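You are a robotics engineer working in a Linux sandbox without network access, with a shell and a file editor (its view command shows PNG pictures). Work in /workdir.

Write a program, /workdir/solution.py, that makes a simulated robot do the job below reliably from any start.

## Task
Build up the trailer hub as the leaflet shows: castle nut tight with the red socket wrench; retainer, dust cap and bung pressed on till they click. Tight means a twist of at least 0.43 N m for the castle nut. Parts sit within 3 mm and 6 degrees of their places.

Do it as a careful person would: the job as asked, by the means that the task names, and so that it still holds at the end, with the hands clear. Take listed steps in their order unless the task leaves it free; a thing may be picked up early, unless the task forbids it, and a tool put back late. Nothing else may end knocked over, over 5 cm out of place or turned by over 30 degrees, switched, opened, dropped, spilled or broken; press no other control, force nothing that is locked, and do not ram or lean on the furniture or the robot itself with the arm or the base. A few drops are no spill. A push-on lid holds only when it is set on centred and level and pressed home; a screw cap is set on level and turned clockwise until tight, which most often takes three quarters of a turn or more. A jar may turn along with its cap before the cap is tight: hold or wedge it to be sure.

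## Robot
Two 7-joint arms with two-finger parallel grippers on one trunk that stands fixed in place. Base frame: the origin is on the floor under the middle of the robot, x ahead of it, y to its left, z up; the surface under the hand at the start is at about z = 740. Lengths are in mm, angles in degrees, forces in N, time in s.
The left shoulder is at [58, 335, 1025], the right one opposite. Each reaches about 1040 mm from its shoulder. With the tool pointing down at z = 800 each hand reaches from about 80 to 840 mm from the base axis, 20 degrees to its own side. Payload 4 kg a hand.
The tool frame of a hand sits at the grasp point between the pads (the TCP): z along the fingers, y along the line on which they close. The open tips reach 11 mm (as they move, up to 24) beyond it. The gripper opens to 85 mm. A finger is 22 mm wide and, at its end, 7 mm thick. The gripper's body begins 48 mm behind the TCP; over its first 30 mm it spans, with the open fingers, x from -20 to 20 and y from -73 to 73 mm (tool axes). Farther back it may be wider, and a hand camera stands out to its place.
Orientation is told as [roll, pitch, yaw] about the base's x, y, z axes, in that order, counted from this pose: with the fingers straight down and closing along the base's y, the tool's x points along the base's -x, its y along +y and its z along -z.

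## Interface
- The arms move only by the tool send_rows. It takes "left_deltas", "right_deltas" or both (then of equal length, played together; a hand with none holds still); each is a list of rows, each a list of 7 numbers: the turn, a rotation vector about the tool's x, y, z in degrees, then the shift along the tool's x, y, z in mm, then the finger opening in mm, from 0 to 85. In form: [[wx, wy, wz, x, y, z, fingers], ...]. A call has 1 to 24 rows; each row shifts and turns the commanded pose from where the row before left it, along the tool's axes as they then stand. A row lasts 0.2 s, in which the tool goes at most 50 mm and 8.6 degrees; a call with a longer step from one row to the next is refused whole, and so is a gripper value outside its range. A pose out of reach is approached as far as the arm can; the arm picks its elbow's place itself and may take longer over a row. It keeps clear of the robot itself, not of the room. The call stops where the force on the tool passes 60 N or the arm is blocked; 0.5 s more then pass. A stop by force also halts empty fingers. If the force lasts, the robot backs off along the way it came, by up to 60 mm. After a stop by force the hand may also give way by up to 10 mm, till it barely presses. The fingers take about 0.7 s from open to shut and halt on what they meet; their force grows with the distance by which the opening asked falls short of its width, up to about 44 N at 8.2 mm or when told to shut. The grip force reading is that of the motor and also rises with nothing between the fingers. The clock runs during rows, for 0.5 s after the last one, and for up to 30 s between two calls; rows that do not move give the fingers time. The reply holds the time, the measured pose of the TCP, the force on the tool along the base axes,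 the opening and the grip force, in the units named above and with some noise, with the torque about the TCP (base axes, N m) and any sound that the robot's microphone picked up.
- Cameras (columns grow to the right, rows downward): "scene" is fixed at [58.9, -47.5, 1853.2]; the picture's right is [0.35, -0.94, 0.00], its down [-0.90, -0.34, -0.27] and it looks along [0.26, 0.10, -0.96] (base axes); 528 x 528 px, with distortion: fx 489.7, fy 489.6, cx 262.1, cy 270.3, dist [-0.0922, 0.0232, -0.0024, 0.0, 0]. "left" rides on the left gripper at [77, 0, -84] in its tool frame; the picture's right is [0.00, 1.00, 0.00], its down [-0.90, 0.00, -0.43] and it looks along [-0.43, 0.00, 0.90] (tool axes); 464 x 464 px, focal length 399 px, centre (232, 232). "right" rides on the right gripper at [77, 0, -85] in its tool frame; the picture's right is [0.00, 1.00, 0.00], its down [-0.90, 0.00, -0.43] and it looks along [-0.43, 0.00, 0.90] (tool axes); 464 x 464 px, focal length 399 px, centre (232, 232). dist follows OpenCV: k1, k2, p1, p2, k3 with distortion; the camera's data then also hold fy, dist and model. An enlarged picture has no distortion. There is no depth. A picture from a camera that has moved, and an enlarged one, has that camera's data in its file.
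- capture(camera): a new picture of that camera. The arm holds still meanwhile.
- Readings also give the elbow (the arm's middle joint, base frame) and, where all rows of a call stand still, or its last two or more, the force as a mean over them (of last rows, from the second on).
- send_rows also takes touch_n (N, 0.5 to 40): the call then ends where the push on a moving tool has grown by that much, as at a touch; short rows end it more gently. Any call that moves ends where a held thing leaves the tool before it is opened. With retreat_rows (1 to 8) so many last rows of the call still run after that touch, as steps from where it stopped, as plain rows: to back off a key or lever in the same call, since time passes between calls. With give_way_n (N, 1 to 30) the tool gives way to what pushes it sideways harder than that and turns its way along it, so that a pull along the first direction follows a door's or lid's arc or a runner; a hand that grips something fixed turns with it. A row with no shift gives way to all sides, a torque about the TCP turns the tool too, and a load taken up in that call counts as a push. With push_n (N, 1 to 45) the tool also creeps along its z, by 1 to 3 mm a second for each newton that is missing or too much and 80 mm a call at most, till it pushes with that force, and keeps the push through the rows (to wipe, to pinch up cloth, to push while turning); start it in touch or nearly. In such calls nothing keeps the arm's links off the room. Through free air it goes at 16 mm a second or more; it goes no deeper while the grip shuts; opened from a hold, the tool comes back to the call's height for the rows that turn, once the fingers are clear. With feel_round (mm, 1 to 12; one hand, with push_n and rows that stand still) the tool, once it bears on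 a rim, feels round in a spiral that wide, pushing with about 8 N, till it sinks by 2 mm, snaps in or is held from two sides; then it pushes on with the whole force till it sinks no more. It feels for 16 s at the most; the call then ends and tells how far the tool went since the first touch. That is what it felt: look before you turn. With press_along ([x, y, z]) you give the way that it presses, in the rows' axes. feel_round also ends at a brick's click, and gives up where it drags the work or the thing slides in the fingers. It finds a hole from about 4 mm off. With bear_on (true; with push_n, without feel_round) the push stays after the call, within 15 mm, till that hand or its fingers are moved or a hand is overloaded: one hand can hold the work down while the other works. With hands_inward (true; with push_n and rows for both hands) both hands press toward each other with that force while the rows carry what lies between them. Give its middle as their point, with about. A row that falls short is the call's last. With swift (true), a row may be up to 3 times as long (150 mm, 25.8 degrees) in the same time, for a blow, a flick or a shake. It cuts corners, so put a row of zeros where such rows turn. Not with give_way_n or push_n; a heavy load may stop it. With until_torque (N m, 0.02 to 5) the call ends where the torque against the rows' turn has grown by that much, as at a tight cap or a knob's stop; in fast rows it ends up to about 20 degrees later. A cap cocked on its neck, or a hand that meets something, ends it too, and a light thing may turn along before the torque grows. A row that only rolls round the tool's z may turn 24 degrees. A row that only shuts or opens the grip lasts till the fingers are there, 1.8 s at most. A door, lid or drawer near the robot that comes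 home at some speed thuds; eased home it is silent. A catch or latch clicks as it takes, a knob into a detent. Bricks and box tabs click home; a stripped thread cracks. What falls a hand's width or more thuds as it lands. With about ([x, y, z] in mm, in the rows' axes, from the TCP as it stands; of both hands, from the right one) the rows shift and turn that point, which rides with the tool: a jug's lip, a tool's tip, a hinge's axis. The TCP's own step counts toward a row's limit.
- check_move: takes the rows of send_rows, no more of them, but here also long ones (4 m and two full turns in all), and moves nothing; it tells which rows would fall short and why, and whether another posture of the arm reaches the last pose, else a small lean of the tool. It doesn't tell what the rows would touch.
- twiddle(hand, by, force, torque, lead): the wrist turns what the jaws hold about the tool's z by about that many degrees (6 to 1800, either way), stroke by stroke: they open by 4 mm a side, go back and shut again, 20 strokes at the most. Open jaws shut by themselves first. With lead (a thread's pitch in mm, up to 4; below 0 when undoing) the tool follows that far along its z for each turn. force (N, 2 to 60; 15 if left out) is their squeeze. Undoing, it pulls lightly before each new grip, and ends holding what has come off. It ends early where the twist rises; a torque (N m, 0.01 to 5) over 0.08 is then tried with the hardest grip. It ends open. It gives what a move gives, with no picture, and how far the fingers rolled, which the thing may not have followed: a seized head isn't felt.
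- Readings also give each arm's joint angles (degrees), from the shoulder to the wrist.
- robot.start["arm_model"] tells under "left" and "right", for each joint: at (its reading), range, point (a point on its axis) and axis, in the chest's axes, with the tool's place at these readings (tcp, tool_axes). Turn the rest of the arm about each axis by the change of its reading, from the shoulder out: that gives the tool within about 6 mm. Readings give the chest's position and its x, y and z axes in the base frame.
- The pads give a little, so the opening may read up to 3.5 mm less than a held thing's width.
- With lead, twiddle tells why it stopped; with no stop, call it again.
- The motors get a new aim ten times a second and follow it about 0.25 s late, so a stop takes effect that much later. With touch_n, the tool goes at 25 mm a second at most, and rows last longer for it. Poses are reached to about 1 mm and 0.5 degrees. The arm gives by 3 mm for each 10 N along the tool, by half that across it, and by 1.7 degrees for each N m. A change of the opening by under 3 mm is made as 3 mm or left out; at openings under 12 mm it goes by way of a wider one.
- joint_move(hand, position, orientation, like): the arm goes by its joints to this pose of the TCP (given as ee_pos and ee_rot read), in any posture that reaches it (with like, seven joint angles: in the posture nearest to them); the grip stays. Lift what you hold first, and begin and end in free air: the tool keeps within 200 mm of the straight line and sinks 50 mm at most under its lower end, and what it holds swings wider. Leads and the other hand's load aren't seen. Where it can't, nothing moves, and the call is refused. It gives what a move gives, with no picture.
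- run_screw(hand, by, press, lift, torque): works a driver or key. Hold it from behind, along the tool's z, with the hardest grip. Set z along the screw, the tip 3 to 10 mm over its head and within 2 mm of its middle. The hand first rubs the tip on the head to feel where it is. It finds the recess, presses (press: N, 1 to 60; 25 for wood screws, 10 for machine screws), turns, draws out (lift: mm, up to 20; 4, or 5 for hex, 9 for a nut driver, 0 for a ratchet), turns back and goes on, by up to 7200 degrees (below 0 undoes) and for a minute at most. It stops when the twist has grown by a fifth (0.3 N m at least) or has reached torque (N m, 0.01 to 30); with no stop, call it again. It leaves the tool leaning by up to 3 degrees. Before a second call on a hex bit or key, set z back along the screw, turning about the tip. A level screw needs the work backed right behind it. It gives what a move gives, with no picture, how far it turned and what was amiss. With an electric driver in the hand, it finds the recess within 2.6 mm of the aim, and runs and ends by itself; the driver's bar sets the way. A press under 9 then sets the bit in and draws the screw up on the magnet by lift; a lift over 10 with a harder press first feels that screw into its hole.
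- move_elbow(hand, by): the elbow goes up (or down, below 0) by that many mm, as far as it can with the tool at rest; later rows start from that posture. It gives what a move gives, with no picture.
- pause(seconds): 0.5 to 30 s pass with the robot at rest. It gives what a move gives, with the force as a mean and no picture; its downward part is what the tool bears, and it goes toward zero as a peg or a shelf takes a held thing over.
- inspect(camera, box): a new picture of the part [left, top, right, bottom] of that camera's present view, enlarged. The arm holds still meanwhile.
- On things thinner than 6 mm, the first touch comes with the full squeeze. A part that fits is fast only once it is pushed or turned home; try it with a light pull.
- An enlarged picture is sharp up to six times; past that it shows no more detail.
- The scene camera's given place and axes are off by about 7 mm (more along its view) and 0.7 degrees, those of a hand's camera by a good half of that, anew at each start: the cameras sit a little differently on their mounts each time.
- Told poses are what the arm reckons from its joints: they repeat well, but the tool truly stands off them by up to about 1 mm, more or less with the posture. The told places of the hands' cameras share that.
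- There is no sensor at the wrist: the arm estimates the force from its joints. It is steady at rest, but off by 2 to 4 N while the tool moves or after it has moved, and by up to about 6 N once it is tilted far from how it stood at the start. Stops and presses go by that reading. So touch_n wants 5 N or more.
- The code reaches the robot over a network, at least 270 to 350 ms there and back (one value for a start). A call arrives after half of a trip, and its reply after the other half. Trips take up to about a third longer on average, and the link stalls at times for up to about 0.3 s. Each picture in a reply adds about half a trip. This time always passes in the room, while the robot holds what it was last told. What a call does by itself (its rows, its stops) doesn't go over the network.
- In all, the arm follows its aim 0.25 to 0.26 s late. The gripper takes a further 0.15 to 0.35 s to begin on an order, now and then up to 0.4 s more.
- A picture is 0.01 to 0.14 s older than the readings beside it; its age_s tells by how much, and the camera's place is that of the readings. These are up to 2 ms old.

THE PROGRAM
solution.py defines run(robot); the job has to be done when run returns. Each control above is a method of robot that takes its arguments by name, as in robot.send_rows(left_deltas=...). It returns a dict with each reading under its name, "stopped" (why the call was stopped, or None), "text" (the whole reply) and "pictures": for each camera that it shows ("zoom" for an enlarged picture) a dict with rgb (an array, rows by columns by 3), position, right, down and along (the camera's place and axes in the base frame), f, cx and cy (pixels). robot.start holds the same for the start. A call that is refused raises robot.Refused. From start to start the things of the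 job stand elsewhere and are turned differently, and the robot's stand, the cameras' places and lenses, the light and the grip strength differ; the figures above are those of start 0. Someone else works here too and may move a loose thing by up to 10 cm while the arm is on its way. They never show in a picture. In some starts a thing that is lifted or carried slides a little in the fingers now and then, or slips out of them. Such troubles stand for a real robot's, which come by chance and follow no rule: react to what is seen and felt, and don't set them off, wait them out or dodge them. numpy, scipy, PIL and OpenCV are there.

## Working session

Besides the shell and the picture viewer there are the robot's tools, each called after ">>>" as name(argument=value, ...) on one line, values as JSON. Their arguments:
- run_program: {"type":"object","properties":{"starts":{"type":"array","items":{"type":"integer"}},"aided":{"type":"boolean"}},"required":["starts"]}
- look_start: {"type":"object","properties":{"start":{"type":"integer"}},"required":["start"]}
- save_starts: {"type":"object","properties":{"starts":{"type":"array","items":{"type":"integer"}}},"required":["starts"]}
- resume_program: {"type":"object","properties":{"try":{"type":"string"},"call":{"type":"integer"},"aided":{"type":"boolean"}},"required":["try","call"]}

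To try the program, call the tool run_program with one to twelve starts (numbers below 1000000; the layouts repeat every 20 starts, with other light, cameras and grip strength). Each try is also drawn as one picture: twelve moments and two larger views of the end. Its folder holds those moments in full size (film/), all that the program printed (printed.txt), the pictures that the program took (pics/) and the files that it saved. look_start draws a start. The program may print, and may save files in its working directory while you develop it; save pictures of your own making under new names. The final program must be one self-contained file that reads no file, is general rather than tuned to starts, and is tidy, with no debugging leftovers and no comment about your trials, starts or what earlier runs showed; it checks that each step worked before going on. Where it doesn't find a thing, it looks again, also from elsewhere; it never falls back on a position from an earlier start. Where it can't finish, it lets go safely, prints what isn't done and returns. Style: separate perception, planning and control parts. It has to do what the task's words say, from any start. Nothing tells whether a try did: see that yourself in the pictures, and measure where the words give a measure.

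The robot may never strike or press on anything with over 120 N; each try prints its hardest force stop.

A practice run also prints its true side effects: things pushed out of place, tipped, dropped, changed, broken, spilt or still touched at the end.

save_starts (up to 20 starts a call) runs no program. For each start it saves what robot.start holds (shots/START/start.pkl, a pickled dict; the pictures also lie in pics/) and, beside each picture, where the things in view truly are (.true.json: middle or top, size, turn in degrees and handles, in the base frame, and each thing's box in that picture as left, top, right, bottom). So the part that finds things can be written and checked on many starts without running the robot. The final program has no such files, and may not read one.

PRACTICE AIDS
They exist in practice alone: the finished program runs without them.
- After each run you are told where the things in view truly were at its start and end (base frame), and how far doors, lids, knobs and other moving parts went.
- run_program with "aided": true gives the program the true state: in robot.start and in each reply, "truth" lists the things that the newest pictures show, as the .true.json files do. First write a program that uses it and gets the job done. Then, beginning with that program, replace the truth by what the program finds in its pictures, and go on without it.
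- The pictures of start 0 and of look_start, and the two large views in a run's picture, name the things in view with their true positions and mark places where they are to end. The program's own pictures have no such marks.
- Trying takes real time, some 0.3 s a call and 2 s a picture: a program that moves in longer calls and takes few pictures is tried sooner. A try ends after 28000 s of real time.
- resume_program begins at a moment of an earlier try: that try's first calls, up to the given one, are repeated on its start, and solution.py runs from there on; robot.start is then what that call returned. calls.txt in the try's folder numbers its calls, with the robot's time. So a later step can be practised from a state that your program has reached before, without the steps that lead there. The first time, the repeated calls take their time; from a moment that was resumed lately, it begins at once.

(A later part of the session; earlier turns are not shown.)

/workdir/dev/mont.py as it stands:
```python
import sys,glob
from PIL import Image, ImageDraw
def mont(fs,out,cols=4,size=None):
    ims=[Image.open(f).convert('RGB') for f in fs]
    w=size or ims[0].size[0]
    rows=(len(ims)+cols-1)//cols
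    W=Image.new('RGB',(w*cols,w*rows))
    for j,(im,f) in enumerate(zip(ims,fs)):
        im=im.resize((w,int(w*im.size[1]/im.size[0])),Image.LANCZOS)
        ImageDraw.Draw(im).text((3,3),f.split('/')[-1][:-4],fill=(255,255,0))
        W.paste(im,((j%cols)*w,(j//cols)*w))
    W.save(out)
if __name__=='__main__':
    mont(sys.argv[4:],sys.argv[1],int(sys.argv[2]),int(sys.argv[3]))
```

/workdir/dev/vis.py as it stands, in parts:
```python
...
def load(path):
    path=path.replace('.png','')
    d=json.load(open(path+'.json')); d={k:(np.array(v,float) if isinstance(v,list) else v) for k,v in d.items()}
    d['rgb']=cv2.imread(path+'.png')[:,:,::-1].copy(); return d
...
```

View /workdir/start0/pics/000_scene.png

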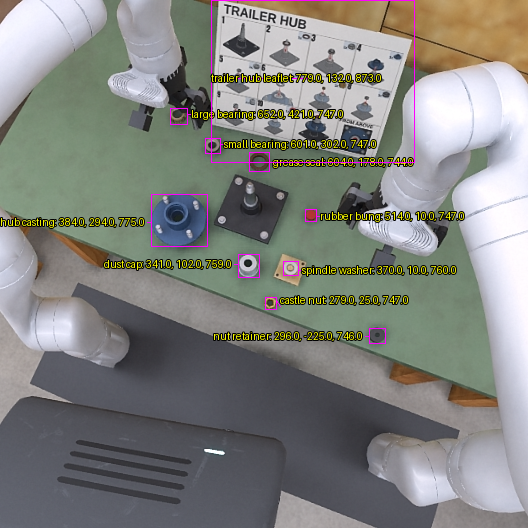

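```bash
cd /workdir; ls runs/021_start100 runs/021_start100/pics | head -60; python3 -c "
import pickle
d=pickle.load(open('runs/021_start100/log.pkl','rb'))
for l in d['log']: print(l['tag'],l['side'],l['pos'],round(l['yaw']),l.get('name'),round(l['pic']['f']),l['pic'].keys() if l is d['log'][0] else '')
for k,v in d['T'].items(): print(v)
"; python3 dev/mont.py /tmp/m.png 5 320 $(ls runs/021_start100/pics/*.png | sed -n 4,30p)
```

```text
runs/021_start100:
calls.txt
film
film.png
log.pkl
pics
printed.txt
solution.py

runs/021_start100/pics:
000_left.json
000_left.png
000_right.json
000_right.png
000_scene.json
000_scene.png
010_left.json
010_left.png
013_left.json
013_left.png
018_right.json
018_right.png
021_right.json
021_right.png
028_left.json
028_left.png
029_zoom.json
029_zoom.png
032_left.json
032_left.png
036_left.json
036_left.png
042_zoom.json
042_zoom.png
047_zoom.json
047_zoom.png
052_zoom.json
052_zoom.png
057_zoom.json
057_zoom.png
062_zoom.json
062_zoom.png
069_right.json
069_right.png
070_zoom.json
070_zoom.png
073_right.json
073_right.png
077_right.json
077_right.png
082_zoom.json
082_zoom.png
086_zoom.json
086_zoom.png
091_zoom.json
091_zoom.png
096_zoom.json
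096_zoom.png
100_zoom.json
100_zoom.png
survey left [ 529.4  380.6 1120.7] 180 None 399 dict_keys(['position', 'right', 'down', 'along', 'f', 'cx', 'cy', 'age_s', 'rgb'])
survey left [ 530.4  130.5 1120.5] 180 None 399 
survey right [ 529.7 -380.9 1120.2] -180 None 399 
survey right [ 529.4 -130.5 1120.8] -180 None 399 
calib left [516.5 133.7 950.3] 156 None 399 
tip left [516.5 133.7 950.3] 156 None 2055 
calib left [448.4 126.2 950.3] 36 None 399 
calib left [475.5 188.9 950.9] 276 None 399 
close left [603.2 177.8 915.8] 44 grease seal 1303 
close left [652.5 421.3 881.2] 68 large bearing 1193 
close left [384.7 294.  915.5] 173 hub casting 547 
close left [600.3 302.6 880.4] 57 small bearing 1241 
close left [341.5 102.3 915. ] 141 dust cap 1163 
calib right [506.5 179.7 950. ] -131 None 399 
tip right [506.5 179.7 950. ] -131 None 2055 
calib right [440.7 157.7 950.1] -11 None 399 
calib right [492.7 112.5 950.5] -251 None 399 
close right [369.4  10.3 880.5] -132 spindle washer 1312 
close right [278.3  25.9 880. ] -122 castle nut 1445 
close right [ 295.3 -224.5  880.2] -155 nut retainer 1340 
close right [513.5  10.1 914.5] -23 rubber bung 1697 
close right [ 551.9 -114.9  915.3] -36 red socket wrench 560 
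{'name': 'grease seal', 'centre': [603.0, 178.0, 744.0], 'size': [49.0, 49.0, 8.0], 'yaw': 43.0, 'tilt': 0, 'foot_top_z': [740.0, 748.0]}
{'name': 'large bearing', 'centre': [652.0, 421.0, 747.0], 'size': [43.0, 43.0, 15.0], 'yaw': 26.0, 'tilt': 0, 'foot_top_z': [740.0, 755.0]}
{'name': 'hub casting', 'centre': [384.0, 294.0, 775.0], 'size': [130.0, 130.0, 70.0], 'yaw': -169.0, 'tilt': 0, 'foot_top_z': [740.0, 810.0]}
{'name': 'small bearing', 'centre': [600.0, 302.0, 747.0], 'size': [39.0, 39.0, 15.0], 'yaw': -155.0, 'tilt': 0, 'foot_top_z': [740.0, 755.0]}
{'name': 'spindle washer', 'centre': [370.0, 10.0, 760.0], 'size': [33.0, 33.0, 4.0], 'yaw': -90.0, 'tilt': 0, 'foot_top_z': [758.0, 762.0]}
{'name': 'castle nut', 'centre': [279.0, 25.0, 747.0], 'size': [24.0, 28.0, 14.0], 'yaw': 102.0, 'tilt': 0, 'foot_top_z': [740.0, 754.0]}
{'name': 'nut retainer', 'centre': [296.0, -225.0, 746.0], 'size': [34.0, 34.0, 12.0], 'yaw': 55.0, 'tilt': 0, 'foot_top_z': [740.0, 752.0]}
{'name': 'dust cap', 'centre': [341.0, 103.0, 759.0], 'size': [49.0, 49.0, 38.0], 'yaw': -121.0, 'tilt': 0, 'foot_top_z': [740.0, 778.0]}
{'name': 'rubber bung', 'centre': [514.0, 10.0, 747.0], 'size': [26.0, 26.0, 14.0], 'yaw': -176.0, 'tilt': 0, 'foot_top_z': [740.0, 754.0]}
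{'name': 'trailer hub leaflet', 'centre': [779.0, 132.0, 873.0], 'size': [420.0, 193.0, 265.0], 'yaw': -83.0, 'tilt': 0, 'foot_top_z': [740.0, 1005.0]}
{'name': 'red socket wrench', 'centre': [552.0, -115.0, 779.0], 'size': [120.0, 36.0, 78.0], 'yaw': -115.0, 'tilt': 0, 'foot_top_z': [740.0, 818.0]}
```

View /tmp/m.png

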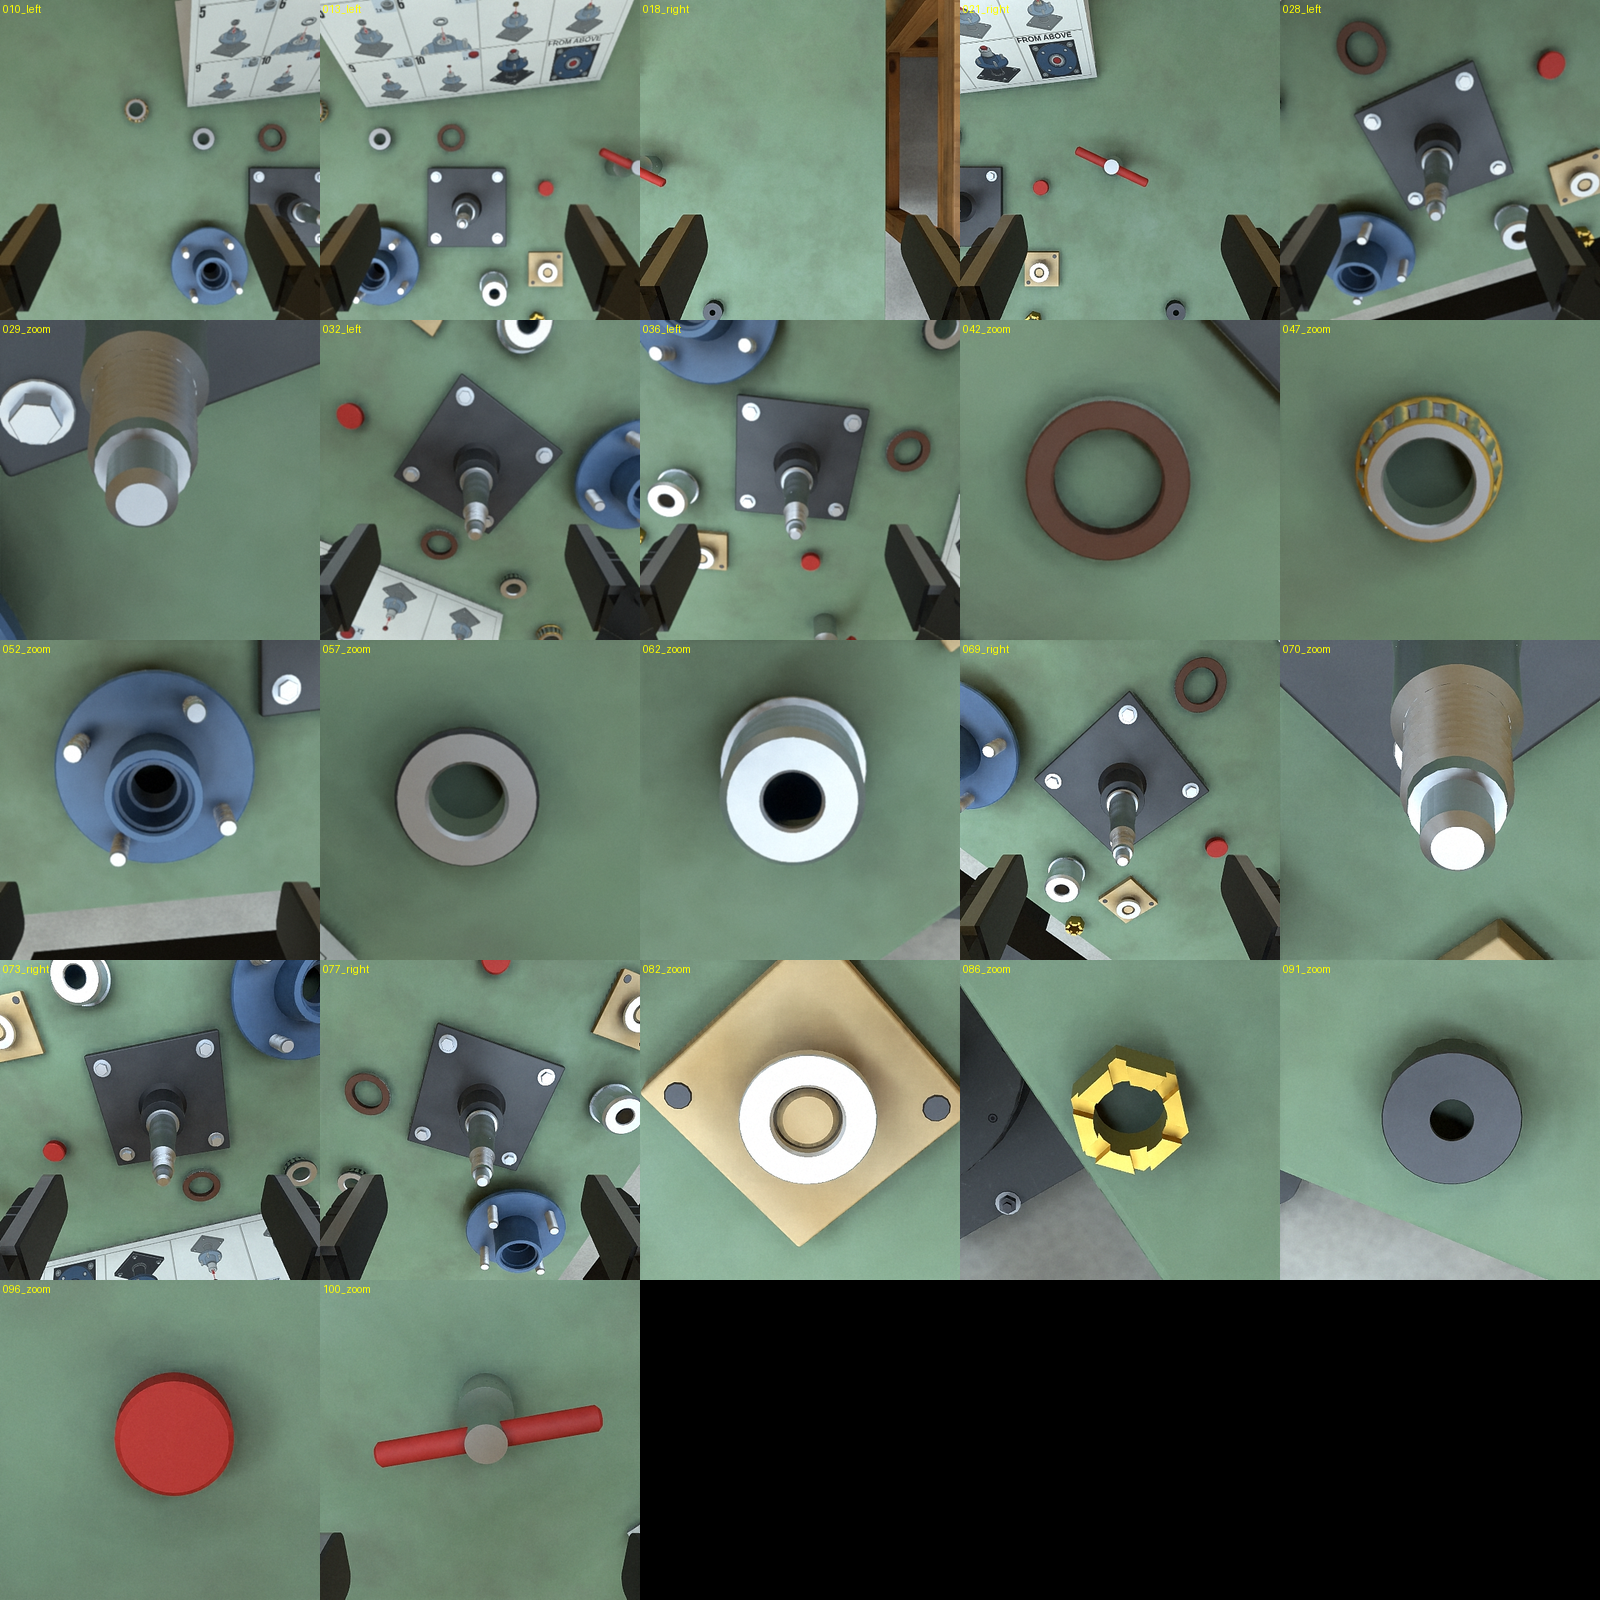

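```bash
cd /workdir; cut -c1-230 runs/018_start4/printed.txt | head -60; echo; cut -c1-230 runs/017_start4/printed.txt | head -70
```

```text
[('rubber bung', [([573.0, -145.0, 747.0], 88.0, 0)])]
   trim [ 0.3  -0.55  0.91] [-0.19  0.12 -0.  ]
   grip 23 t 670.9 [ 573.9 -145.3  771.6] [0.1, 0.3, -60.0] F [ 1.  -2.2  2.5] M [0.23, 0.07, 0.17] op 25.1 gf 6.7 []
[('rubber bung', [([574.0, -145.0, 772.0], 88.0, 0)])]
right go [ 573.7 -145.8  960. ] -> [ 573.5 -145.5  959.9] [0.1, -0.1, -59.9] F [ 1.8 -1.1  1.1] op 25.1 stop None q [4.3, 39.1, -29.5, 71.3, 19.0, 74.1, 86.8] []
right go [530.9  -0.7 960. ] -> [530.4  -1.1 958.8] [-0.1, -0.4, -60.0] F [-1.  -0.6  1.3] op 25.1 stop None q [21.7, 43.1, -28.4, 63.8, 19.8, 77.7, 72.3] []
right go [530.9  -0.7 930.7] -> [531.5  -0.8 930.2] [0.2, 0.0, -60.0] F [-0.6  0.3  3.3] op 25.7 stop None q [21.2, 44.3, -28.2, 67.1, 20.2, 73.1, 71.8] []
   trim [-0.1   0.14 -0.29] [ 0.1  -0.17 -0.  ]
[('rubber bung', [([531.0, 0.0, 906.0], 88.0, 0)])]
   down t 683.8 [530.1  -0.8 925.5] [0.2, 0.0, -60.0] F [-0.1  0.7  1.5] M [-0.07, -0.02, 0.05] op 25.7 gf 8.3 ["stopped in row 6 (right hand): the force on the tool changed by as much as was asked; the commanded pose now lies on 
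[('rubber bung', [([530.0, 0.0, 901.0], 88.0, 0)])]
   grip 45 t 685.8 [530.   -0.8 925.5] [0.2, 0.0, -60.0] F [-0.3  0.5  1.4] M [-0.07, -0.03, 0.06] op 45.0 gf 0.1 []
[('rubber bung', [([530.0, 0.0, 901.0], 88.0, 0)])]
right go [530.9  -0.7 940. ] -> [530.7  -0.3 940.2] [0.2, 0.0, -60.0] F [-0.1 -1.2  0.9] op 45.0 stop None q [21.2, 43.7, -28.3, 66.2, 19.9, 74.4, 72.0] []
   grip 0 t 689.1 [530.9  -0.5 940. ] [0.2, 0.0, -60.0] F [-0.1 -1.1  0.8] M [0.08, -0.03, -0.12] op 0.0 gf 37.7 []
   trim [0.3  0.24 0.7 ] [-0.1   0.17 -0.  ]
   down t 693.4 [531.1  -0.8 931.5] [-0.2, 0.0, -60.0] F [-0.6 -1.   2.5] M [0.07, 0.0, 0.09] op 0.0 gf 39.4 ["stopped in row 7 (right hand): the force on the tool changed by as much as was asked; the commanded pose now lies on th
[('rubber bung', [([530.0, 0.0, 901.0], 88.0, 0)])]
   push 8 t 696.0 [531.   -0.5 931.5] [-0.1, -0.1, -60.0] F [-1.9 -2.   7.8] M [0.03, 0.06, 0.09] op 0.0 gf 39.3 []
[('rubber bung', [([530.0, 0.0, 901.0], 88.0, 0)])]
   push 15 t 698.5 [531.3  -0.3 930.9] [0.2, -0.1, -60.0] F [-2.2 -2.4 14.4] M [0.08, 0.08, 0.05] op 0.0 gf 38.5 []
[('rubber bung', [([530.0, 0.0, 900.0], 88.0, 3)])]
   push 25 t 701.1 [532.6   0.4 929.7] [0.6, -0.2, -60.1] F [-0.8 -4.7 25.9] M [0.09, 0.24, 0.1] op 0.0 gf 37.6 []
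[('rubber bung', [([531.0, 0.0, 899.0], 88.0, 10)])]
   push 35 t 703.7 [530.9  -0.6 926.6] [0.4, -0.1, -60.0] F [-6.6 -7.5 34.4] M [-0.09, 0.29, -0.03] op 0.0 gf 39.7 ['heard: snap']
[('rubber bung', [([530.0, 0.0, 896.0], 88.0, 0)])]
time: 703.7
left_ee_pos: [399.8, 349.9, 1050.3]
left_ee_rot: [-0.1, 0.1, 44.9]
left_contact_force: [1.8, 1.0, 0.5]
left_mean force: [1.78, 0.9, 0.44]
left_moment: [-0.17, 0.22, -0.04]
left_opening: 85.2
left_grasp_force: 0.0
left_joint angles: [-29.3, 6.8, -28.7, 99.6, 3.2, 74.6, 135.1]
left_elbow: [98.0, 358.0, 1443.1]
right_ee_pos: [530.9, -0.6, 926.6]
right_ee_rot: [0.4, -0.1, -60.0]
right_contact_force: [-6.6, -7.5, 34.4]
right_mean force: [-5.2, -6.85, 32.24]
right_moment: [-0.09, 0.29, -0.03]
right_opening: 0.0
right_grasp_force: 39.7
right_joint angles: [21.3, 44.4, -28.0, 67.7, 20.4, 72.3, 71.5]
right_elbow: [334.1, -230.0, 1327.9]
right joints allow a turn about the tool's z of: [290.0, -120.0]
chest position: [-0.6, -0.3, 1024.8]
chest axes: [[1.0, 0.0, 0.0007], [0.0, 1.0, 0.0002], [-0.0007, -0.0002, 1.0]]
heard: snap
   pause t 705.7 [530.9  -0.6 926.6] [0.4, -0.1, -60.0] F [-6.6 -7.4 34.4] M [-0.11, 0.29, -0.03] op 0.0 gf 39.9 []
   up5 t 706.8 [531.   -0.6 926.6] [0.2, -0.1, -60.0] F [-5.3 -4.1 27.5] M [-0.21, 0.2, 0.05] op 0.0 gf 39.7 []
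   up5 t 707.9 [531.   -0.6 926.6] [0.1, -0.1, -60.0] F [-3.7 -2.9 21.2] M [-0.17, 0.14, 0.05] op 0.0 gf 39.4 []
   up5 t 708.9 [531.1  -0.6 926.6] [-0.1, -0.1, -60.0] F [-2.2 -1.5 13.8] M [-0.19, 0.12, 0.04] op 0.0 gf 40.0 []
   up5 t 709.9 [531.1  -0.6 926.6] [-0.2, -0.1, -60.0] F [-0.6  0.   6.5] M [-0.16, 0.06, 0.03] op 0.0 gf 39.6 []
   up5 t 711.0 [530.7  -0.6 930.2] [-0.2, -0.1, -60.0] F [-0.5 -0.5  1.3] M [0.09, -0.16, -0.12] op 0.0 gf 37.9 []
   up5 t 712.0 [530.5  -0.6 935.5] [-0.2, -0.1, -60.0] F [-0.8  0.1  0.7] M [-0.08, -0.16, -0.19] op 0.0 gf 38.0 []
   up5 t 713.1 [530.8  -0.4 941.1] [-0.2, -0.1, -60.0] F [-1.7 -1.6  0.5] M [0.13, -0.25, -0.07] op 0.0 gf 37.2 []
   up5 t 714.2 [530.6  -0.8 945.4] [-0.2, -0.1, -60.0] F [-0.6 -0.9 -0.2] M [0.13, -0.08, -0.1] op 0.0 gf 38.2 []
time: 714.2
left_ee_pos: [400.4, 350.0, 1049.9]

   grip 60 t 546.0 [531.6  -0.8 938.1] [-0.3, 0.2, 146.1] F [ 0.4 -0.3  2.1] M [-0.05, 0.07, 0.01] op 60.1 gf 0.1 []
[('red socket wrench', [([530.0, 0.0, 898.0], 177.0, 0)]), ('castle nut', []), ('hub casting', [([530.0, 0.0, 825.0], 90.0, 0)])]
right go [530.9  -0.7 938. ] -> [531.8  -0.6 937.2] [-0.6, 0.1, 175.7] F [ 0.2 -1.2  2.9] op 60.1 stop None q [35.8, 40.5, 2.5, 67.6, -2.1, 71.4, -37.6] []
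right go [530.9  -0.7 901.5] -> [531.5  -0.8 899.6] [-0.6, 0.1, 175.7] F [ 2.7 -2.1  2.4] op 60.1 stop None q [35.8, 42.5, 2.3, 71.1, -2.2, 66.0, -37.5] []
   trim [ 0.4  -0.06  0.5 ] [ 0.09 -0.11 -0.3 ]
   grip 0 t 552.7 [531.3  -0.6 902.1] [-0.1, 0.1, 176.7] F [ 0.9 -0.3  1. ] M [0.13, 0.22, 0.13] op 34.7 gf 49.9 []
   lift t 555.7 [531.2  -0.1 940.1] [-0.1, 0.1, 176.7] F [-1.1 -1.2 -1.8] M [0.13, 0.07, -0.13] op 34.7 gf 50.1 []
[('red socket wrench', [([530.0, 0.0, 936.0], 177.0, 0)]), ('castle nut', []), ('hub casting', [([530.0, 0.0, 825.0], 90.0, 0)])]
right go [530.9  -0.7 970. ] -> [531.2  -0.9 970.3] [-0.1, 0.1, 176.7] F [-0.7  0.1 -1. ] op 34.7 stop None q [36.0, 39.4, 2.4, 63.5, -1.6, 77.0, -37.1] []
right go [530.9  -0.7 970. ] -> [531.1  -1.  969.4] [0.0, 0.2, -104.1] F [-0.4 -1.8 -0.7] op 34.7 stop None q [27.1, 40.6, -16.0, 63.1, 10.5, 77.4, 34.3] []
right go [ 537.6 -367.9  960. ] -> [ 536.5 -368.4  958.5] [-0.1, 0.3, -104.3] F [ 0.6 -2.  -0.7] op 34.7 stop None q [-14.7, 28.2, -14.9, 87.1, 7.3, 65.7, 74.2] []
right go [ 537.6 -367.9  795. ] -> [ 537.4 -367.3  793.8] [0.1, 0.2, -104.2] F [-1.1 -0.6 -1.8] op 34.7 stop None q [-12.4, 41.7, -11.9, 98.6, 11.9, 40.8, 70.2] []
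   down t 567.2 [ 537.3 -367.4  783.3] [0.1, 0.2, -104.3] F [-0.5  1.  -0.1] M [-0.11, -0.03, 0.08] op 34.7 gf 49.5 ["stopped in row 6 (right hand): the force on the tool changed by as much as was asked; the commanded pose now lie
   grip 60 t 568.9 [ 537.3 -367.5  783.4] [0.1, 0.2, -104.3] F [-0.2  1.   2.6] M [-0.12, 0.02, 0.13] op 60.5 gf 0.0 []
right go [ 537.6 -367.9  960. ] -> [ 537.5 -368.3  959.3] [0.0, 0.2, -104.3] F [ 0.7 -1.9  0.9] op 60.5 stop None q [-15.0, 28.4, -15.7, 86.8, 7.9, 65.9, 73.6] []
[('red socket wrench', [([537.0, -369.0, 779.0], -104.0, 0)])]
[('nut retainer', [([573.0, -216.0, 746.0], 108.0, 0)])]
   trim [-0.2  -0.2  -0.42] [-0.04 -0.14  0.2 ]
   grip 0 t 582.4 [ 574.2 -217.   764.8] [0.1, -0.1, -59.8] F [ 0.1 -0.9  2.9] M [0.23, 0.0, 0.04] op 33.2 gf 50.0 []
[('nut retainer', [([574.0, -217.0, 771.0], 108.0, 0)])]
right go [530.9  -0.7 940. ] -> [529.8  -1.  939.4] [0.0, -0.3, -59.9] F [ 0.6 -0.8  1.1] op 33.2 stop None q [22.4, 43.3, -26.0, 66.3, 18.5, 74.2, 72.9] []
right go [530.9  -0.7 911. ] -> [530.2  -1.3 910.8] [0.1, -0.2, -59.8] F [ 1.4 -1.1  1.5] op 33.2 stop None q [22.2, 44.7, -25.7, 69.2, 19.1, 70.0, 72.4] []
   trim [-0.8   0.24 -0.32] [-0.12 -0.19 -0.3 ]
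[('nut retainer', [([530.0, 1.0, 892.0], 107.0, 0)])]
   down t 594.5 [530.8  -1.  895.2] [0.1, -0.2, -60.3] F [0. 1. 2.] M [-0.21, 0.08, 0.14] op 33.2 gf 49.8 ["stopped in row 11 (right hand): the force on the tool changed by as much as was asked; the commanded pose now lies on the 
[('nut retainer', [([530.0, 0.0, 876.0], 107.0, 0)])]
   push 8 t 597.0 [530.9  -0.8 895.6] [0.2, -0.2, -60.3] F [-1.4 -0.4  7.9] M [-0.25, 0.12, 0.14] op 33.2 gf 49.9 []
[('nut retainer', [([530.0, 0.0, 877.0], 107.0, 0)]), ('castle nut', [([530.0, 0.0, 866.0], 119.0, 0)])]
   push 15 t 599.6 [530.9  -0.9 895.6] [0.3, -0.2, -60.3] F [-2.8 -1.8 13.9] M [-0.27, 0.18, 0.15] op 33.2 gf 49.9 []
[('nut retainer', [([530.0, 0.0, 877.0], 107.0, 0)]), ('castle nut', [([530.0, 0.0, 866.0], 119.0, 0)])]
   push 25 t 602.2 [530.9  -1.  895.3] [0.4, 0.1, -60.2] F [-5.2 -5.3 25.9] M [-0.25, 0.33, 0.15] op 33.2 gf 50.5 []
[('nut retainer', [([530.0, 0.0, 877.0], 107.0, 0)]), ('castle nut', [([530.0, 0.0, 866.0], 119.0, 0)])]
   push 35 t 604.7 [530.3  -1.1 883.1] [0.4, 0.0, -60.2] F [-6.  -8.4 33.6] M [0.01, 0.51, 0.12] op 32.9 gf 49.6 ['heard: snap']
[('nut retainer', [([530.0, 0.0, 871.0], 105.0, 0)]), ('castle nut', [])]
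   push 45 t 607.3 [530.3  -1.  882.9] [0.3, -0.2, -60.2] F [ -8.7 -10.6  45.6] M [-0.29, 0.74, 0.12] op 32.9 gf 49.6 []
[('nut retainer', [([530.0, 0.0, 871.0], 105.0, 0)]), ('castle nut', [])]
   grip 50 t 610.1 [530.3  -1.1 882.8] [0.1, -0.2, -60.3] F [ 1.5 -1.6  3.8] M [0.29, 0.24, 0.03] op 49.6 gf 0.0 []
   grip 85 t 613.6 [531.9  -0.5 922.2] [0.0, 0.2, -60.2] F [-0.5 -1.1  1.2] M [0.17, -0.1, -0.09] op 85.2 gf 0.1 []
[('nut retainer', [([530.0, 0.0, 871.0], 105.0, 0)])]
[('dust cap', [([481.0, -246.0, 759.0], -21.0, 0)])]
   trim [ -1.4   -0.4  -10.19] [0.31 0.06 0.4 ]
   grip 0 t 625.7 [ 481.  -246.3  768.1] [0.1, 0.3, -59.6] F [-0.1 -1.1  3.7] M [0.22, 0.1, -0.06] op 43.7 gf 49.5 []
[('dust cap', [([481.0, -246.0, 784.0], -21.0, 0)])]
right go [ 482.2 -246.1  960. ] -> [ 480.3 -247.2  950.3] [0.1, 0.3, -59.6] F [ 0.8 -0.8  0.6] op 43.7 stop None q [-11.5, 25.2, -31.6, 97.3, 14.3, 61.6, 95.8] []
right go [530.9  -0.7 960. ] -> [527.6  -1.1 950.8] [0.1, 0.3, -59.6] F [-0.9 -2.5  2.4] op 43.7 stop None q [21.0, 43.0, -28.8, 65.7, 19.6, 75.7, 72.5] []
right go [530.9  -0.7 923.8] -> [528.2  -1.5 914.5] [0.1, 0.2, -59.6] F [ 1.3 -0.7  3.2] op 43.7 stop None q [20.9, 44.8, -28.2, 69.2, 20.4, 70.6, 71.7] []
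   trim [ 0.   -0.06  0.51] [ 0.22  0.01 -0.1 ]
[('dust cap', [([531.0, 0.0, 915.0], -21.0, 0)])]
   down t 641.1 [530.7  -0.8 885.4] [0.1, 0.2, -60.1] F [-2.  -2.   3.6] M [0.33, -0.24, 0.0] op 43.7 gf 49.8 []
[('dust cap', [([530.0, 0.0, 876.0], -21.0, 0)])]
   push 8 t 643.6 [530.7  -0.8 885.3] [0.1, 0.2, -60.1] F [-2.7 -2.7  7.6] M [0.33, -0.22, 0.0] op 43.7 gf 49.4 []
[('dust cap', [([530.0, 0.0, 876.0], -21.0, 0)])]
   push 15 t 646.4 [530.8  -0.7 885.2] [0.2, 0.2, -60.1] F [-4.4 -4.3 13.9] M [0.31, -0.17, 0.0] op 43.7 gf 49.6 []
[('dust cap', [([530.0, 0.0, 876.0], -21.0, 0)])]
   push 25 t 648.9 [530.3  -1.1 884. ] [0.2, 0.2, -60.1] F [-7.9 -6.8 24.4] M [0.12, -0.01, 0.04] op 43.7 gf 50.4 ['heard: snap']
[('dust cap', [([530.0, 0.0, 875.0], -21.0, 0)])]
   push 35 t 651.5 [530.3  -1.  884. ] [0.2, 0.2, -60.0] F [-10.1  -9.8  35. ] M [0.03, 0.13, 0.1] op 43.7 gf 49.8 []
[('dust cap', [([530.0, 0.0, 875.0], -21.0, 0)])]
   push 45 t 654.1 [530.3  -1.  883.9] [0.2, 0.1, -60.0] F [-12.3 -11.8  44.2] M [-0.05, 0.26, 0.15] op 43.7 gf 49.9 []
[('dust cap', [([530.0, 0.0, 875.0], -21.0, 0)])]
   grip 60 t 656.9 [530.3  -1.1 883.8] [0.1, 0.2, -60.0] F [-2.1 -1.1  1.9] M [0.26, -0.24, -0.01] op 60.5 gf 0.0 []
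   grip 85 t 660.4 [531.8  -0.4 923.3] [0.1, 0.2, -60.0] F [-0.8  1.1  0.6] M [-0.11, 0.05, -0.09] op 85.2 gf 0.0 []
[('dust cap', [([530.0, 0.0, 875.0], -21.0, 0)])]
[('rubber bung', [([573.0, -145.0, 747.0], 88.0, 0)])]
   trim [-0.1  -0.45 -9.39] [-0.04 -0.14  0.1 ]
   grip 23 t 672.0 [ 573.9 -146.2  763.7] [0.1, 0.0, -59.8] F [ 1.  -1.8  5.3] M [0.21, 0.24, -0.07] op 25.1 gf 7.5 []
[('rubber bung', [([573.0, -145.0, 770.0], 88.0, 0)])]
right go [ 573.7 -145.8  960. ] -> [ 573.  -146.2  950.8] [0.0, 0.0, -59.8] F [ 1.6 -0.6 -1.7] op 25.1 stop None q [4.0, 39.6, -29.6, 72.3, 19.3, 72.9, 86.7] []
right go [530.9  -0.7 960. ] -> [530.4  -1.4 950.2] [-0.1, -0.2, -59.8] F [ 0.1 -1.3 -0.1] op 25.1 stop None q [21.4, 43.4, -28.6, 64.9, 20.0, 76.3, 72.3] []
right go [530.9  -0.7 930.7] -> [530.7  -1.2 920.9] [0.0, -0.1, -59.8] F [-0.4 -1.3  2.1] op 25.1 stop None q [21.2, 44.8, -28.2, 67.9, 20.5, 72.1, 71.6] []
```

```bash
cd /workdir; ls shots/0 shots/0/pics; python3 - <<'E'
import json,glob,numpy as np,pickle
for s in range(20):
    T={}
    for f in glob.glob(f'shots/{s}/pics/*.true.json')+glob.glob(f'shots/{s}/*.true.json'):
        d=json.load(open(f))
        for t in (d if isinstance(d,list) else d['things']): T[t['name']]=t
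    for f in glob.glob('runs/021_*/log.pkl')+glob.glob('runs/019_*/log.pkl'):
        if int(f.split('start')[1].split('/')[0])%20==s: T.update(pickle.load(open(f,'rb'))['T'])
    out=[]
    for n,t in T.items():
        c=t['centre']; hl=np.hypot(c[0]-58,c[1]-335); hr=np.hypot(c[0]-58,c[1]+335)
        if 'leaf' not in n and not (290<hl<660 or 290<hr<660): out.append((n,c[:2],round(hl),round(hr)))
    print(s,len(T),out)
E
```

```text
shots/0:
pics
start.pkl

shots/0/pics:
000_left.json
000_left.png
000_left.true.json
000_right.json
000_right.png
000_right.true.json
000_scene.json
000_scene.png
000_scene.true.json
0 11 []
1 11 [('castle nut', [719.0, 1.0], 741, 741)]
2 11 [('small bearing', [291.0, 406.0], 244, 777), ('dust cap', [303.0, -290.0], 671, 249)]
3 11 []
4 10 []
5 11 [('large bearing', [272.0, 343.0], 214, 711)]
6 10 []
7 11 []
8 11 []
9 11 []
10 10 []
11 11 []
12 11 [('small bearing', [319.0, 322.0], 261, 707)]
13 10 [('dust cap', [662.0, 19.0], 682, 700)]
14 11 []
15 10 []
16 11 [('small bearing', [263.0, 368.0], 208, 732)]
17 10 []
18 11 [('grease seal', [299.0, 479.0], 281, 849)]
19 11 []
```

```bash
cd /workdir; grep -h creep runs/0*/printed.txt | cut -c1-170 | head -60; grep -l creep runs/0*/printed.txt; grep -h "stopped in row" runs/01[0-8]*/printed.txt | sed 's/.*\["\?//' | cut -c1-400 | sed 's/row [0-9]*/row N/' | sort | uniq -c | sort -rn | head -20
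```

```text
   creep cmd 852.5 t 85.2 [529.8  -0.4 853.8] [0.0, 0.2, 44.7] F [0.3 1.8 3.8] M [-0.31, 0.23, 0.01] op 26.7 gf 0.4 []
   creep cmd 850.0 t 86.2 [530.2  -0.3 853.4] [-0.1, 0.1, 44.7] F [-0.1  2.6  6.6] M [-0.32, 0.27, -0.01] op 26.7 gf 0.1 []
   creep cmd 847.5 t 87.4 [530.6  -0.7 851.9] [-0.2, 0.1, 44.7] F [0.1 1.3 9.3] M [-0.23, 0.29, 0.0] op 26.7 gf 0.4 []
   creep cmd 845.0 t 88.4 [530.6  -0.7 851.9] [-0.2, 0.1, 44.7] F [-0.7  2.  12.4] M [-0.23, 0.31, 0.01] op 26.7 gf 0.9 []
   creep cmd 842.5 t 89.5 [530.7  -0.5 851. ] [-0.2, 0.1, 44.8] F [-1.5  4.3 14.5] M [-0.28, 0.29, -0.03] op 27.3 gf 1.8 []
   creep cmd 840.0 t 90.6 [530.5  -0.8 849.7] [-0.2, 0.0, 44.7] F [-2.5  3.2 16.1] M [0.05, 0.27, -0.02] op 27.3 gf 3.1 []
   creep cmd 837.5 t 91.6 [530.5  -0.8 849.6] [-0.2, 0.0, 44.7] F [-3.3  2.8 19.2] M [0.07, 0.31, -0.01] op 27.6 gf 3.1 []
   creep cmd 835.0 t 92.7 [530.6  -0.8 848. ] [-0.2, 0.0, 44.7] F [-2.7  4.5 20.4] M [0.01, 0.46, -0.01] op 27.6 gf 3.6 []
   creep cmd 832.5 t 93.8 [530.8  -0.6 847.5] [-0.2, 0.0, 44.8] F [-4.1  4.3 24.1] M [0.29, 0.37, 0.03] op 27.9 gf 5.3 []
   creep cmd 830.0 t 94.8 [530.8  -0.8 846.3] [-0.2, 0.0, 44.7] F [-4.9  4.3 26.6] M [0.23, 0.37, 0.04] op 27.9 gf 5.5 []
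   creep cmd 827.5 t 96.4 [531.2  -0.8 843.1] [-0.1, 0.2, 44.7] F [-4.7  5.9 24.5] M [-0.1, 0.25, -0.03] op 25.7 gf 8.3 []
   creep cmd 825.0 t 97.5 [531.2  -0.8 843. ] [-0.1, 0.2, 44.7] F [-6.3  7.  28.7] M [-0.07, 0.29, -0.03] op 25.7 gf 8.2 []
   creep cmd 822.5 t 98.5 [531.2  -0.8 843. ] [-0.1, 0.1, 44.7] F [-7.1  7.8 31.9] M [-0.06, 0.32, -0.04] op 25.7 gf 8.0 []
   creep cmd 820.0 t 99.5 [531.2  -0.8 843. ] [-0.1, 0.1, 44.7] F [-8.5  8.8 36.6] M [-0.01, 0.36, -0.03] op 25.7 gf 8.5 []
   creep cmd 817.5 t 100.6 [531.2  -0.8 842.8] [-0.1, 0.1, 44.8] F [-9.2  9.5 39.3] M [0.01, 0.4, -0.02] op 26.0 gf 8.7 []
   creep cmd 858.3 t 131.2 [529.6  -0.4 860.3] [-0.1, 0.1, 90.2] F [ 2.8  1.6 -1.2] M [-0.21, 0.21, 0.18] op 56.4 gf 49.1 []
   creep cmd 856.3 t 132.2 [529.6  -0.4 860.3] [-0.1, 0.1, 90.2] F [2.5 2.5 4.3] M [-0.15, 0.19, 0.16] op 56.4 gf 49.0 []
   creep cmd 854.3 t 133.3 [529.6  -0.5 860.3] [-0.1, 0.1, 90.2] F [2.1 3.  7.4] M [-0.18, 0.23, 0.13] op 56.4 gf 49.3 []
   creep cmd 852.3 t 134.3 [529.6  -0.5 860.2] [0.0, 0.1, 90.2] F [1.5 3.4 9.8] M [-0.16, 0.27, 0.18] op 56.4 gf 49.2 []
   creep cmd 892.5 t 173.7 [529.4  -0.1 892.1] [0.0, 0.3, 90.2] F [ 1.3 -0.2  1.9] M [-0.11, 0.25, 0.0] op 19.2 gf 0.1 []
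   creep cmd 890.0 t 174.7 [529.4  -0.2 890.1] [0.0, 0.3, 90.2] F [0.8 1.3 0.9] M [-0.3, 0.17, 0.04] op 19.2 gf 0.1 []
   creep cmd 887.5 t 175.8 [529.6  -0.3 887.6] [0.0, 0.3, 90.2] F [0.7 1.9 1.8] M [-0.43, 0.15, 0.12] op 19.2 gf 0.4 []
   creep cmd 885.0 t 176.9 [529.6  -0.3 887.6] [-0.1, 0.3, 90.2] F [-0.4  2.9  6.1] M [-0.4, 0.19, 0.11] op 19.2 gf 0.4 []
   creep cmd 882.5 t 177.9 [529.7  -0.6 886.9] [-0.1, 0.3, 90.2] F [0.1 3.7 8.2] M [-0.53, 0.32, 0.1] op 19.2 gf 0.3 []
   creep cmd 880.0 t 179.0 [529.7  -0.7 886.7] [-0.2, 0.3, 90.2] F [-1.   4.4 12.4] M [-0.46, 0.39, 0.12] op 19.2 gf 0.9 []
   creep cmd 877.5 t 180.0 [529.5  -0.7 885.7] [-0.2, 0.3, 90.2] F [-2.6  4.7 14.3] M [-0.37, 0.28, 0.09] op 19.2 gf 1.4 []
   creep cmd 875.0 t 181.1 [529.5  -0.8 885.1] [-0.2, 0.4, 90.2] F [-3.   4.1 16.6] M [-0.28, 0.42, 0.12] op 19.5 gf 1.8 []
   creep cmd 872.5 t 182.1 [529.6  -0.8 885.1] [-0.2, 0.4, 90.2] F [-4.1  5.1 21.2] M [-0.24, 0.5, 0.11] op 19.5 gf 2.5 []
   creep cmd 870.0 t 183.2 [529.6  -0.8 885.1] [-0.2, 0.4, 90.2] F [-4.9  5.8 24.3] M [-0.23, 0.54, 0.11] op 20.1 gf 3.2 []
   creep cmd 867.5 t 184.2 [529.6  -0.9 885. ] [-0.2, 0.4, 90.1] F [-5.8  7.7 27.7] M [-0.19, 0.55, 0.1] op 20.1 gf 4.1 []
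   creep cmd 865.0 t 185.8 [530.   -1.  884.6] [-0.2, 0.4, 90.1] F [-6.4  8.2 30.6] M [-0.12, 0.55, 0.03] op 17.7 gf 6.7 []
   creep cmd 862.5 t 186.8 [530.   -0.8 884.3] [-0.2, 0.5, 90.1] F [-6.2  7.5 33.5] M [-0.09, 0.58, 0.04] op 17.7 gf 6.2 []
   creep cmd 860.0 t 187.9 [530.1  -0.9 881.8] [-0.1, 0.5, 90.1] F [-8.4  8.8 34.8] M [-0.25, 0.51, -0.04] op 17.7 gf 6.6 []
   creep cmd 857.5 t 188.9 [530.1  -0.9 881.6] [-0.2, 0.5, 90.1] F [-7.9  8.7 38.2] M [-0.17, 0.53, -0.05] op 17.7 gf 6.7 []
runs/008_start4/printed.txt
      9 stopped in row N (right hand): the force on the tool changed by as much as was asked; the commanded pose now lies on the row's line, as far along as the tool got"]
      1 -0.8, -0.6, 0.3]', 'stopped in row N (right hand): it sank and bears again, or is held from two sides; the commanded pose is now the measured one']
      1 'stopped in row N (left hand): the held thing left the tool; the commanded pose is now the measured one']
```

```bash
cd /workdir; grep -h -i "twiddle\|rolled\|fingers rolled" runs/0*/printed.txt | cut -c1-420 | head -20; grep -h -i "felt\|feel" runs/0*/printed.txt | cut -c1-520 | head; grep -n twiddle runs/01*/solution.py | head
```

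```text
   twiddle t 295.8 [530.2  -0.2 897.4] [-0.7, -0.3, 132.6] F [-0.9  0.7  2.4] M [-0.06, -0.17, 0.02] op 36.0 gf 0.0 ['fingers rolled: 720.0', 'strokes: 5']
   twiddle t 358.6 [529.6  -0.7 894.3] [-1.1, -0.4, 132.5] F [-0.9 -0.6  0.6] M [0.12, 0.09, -0.02] op 36.0 gf 0.0 ['fingers rolled: 720.0', 'strokes: 6']
   twiddle t 425.0 [530.3  -1.  891. ] [-1.4, 0.2, 171.0] F [-0.8 -1.9  1.3] M [0.27, -0.04, -0.05] op 36.0 gf 0.0 ['fingers rolled: 591.0', 'strokes: 6']
runs/011_start4/solution.py:107:        r=robot.twiddle(hand='right',by=720,lead=2,force=15); A.upd(r); show('twiddle',A,r); tr('castle nut')
```

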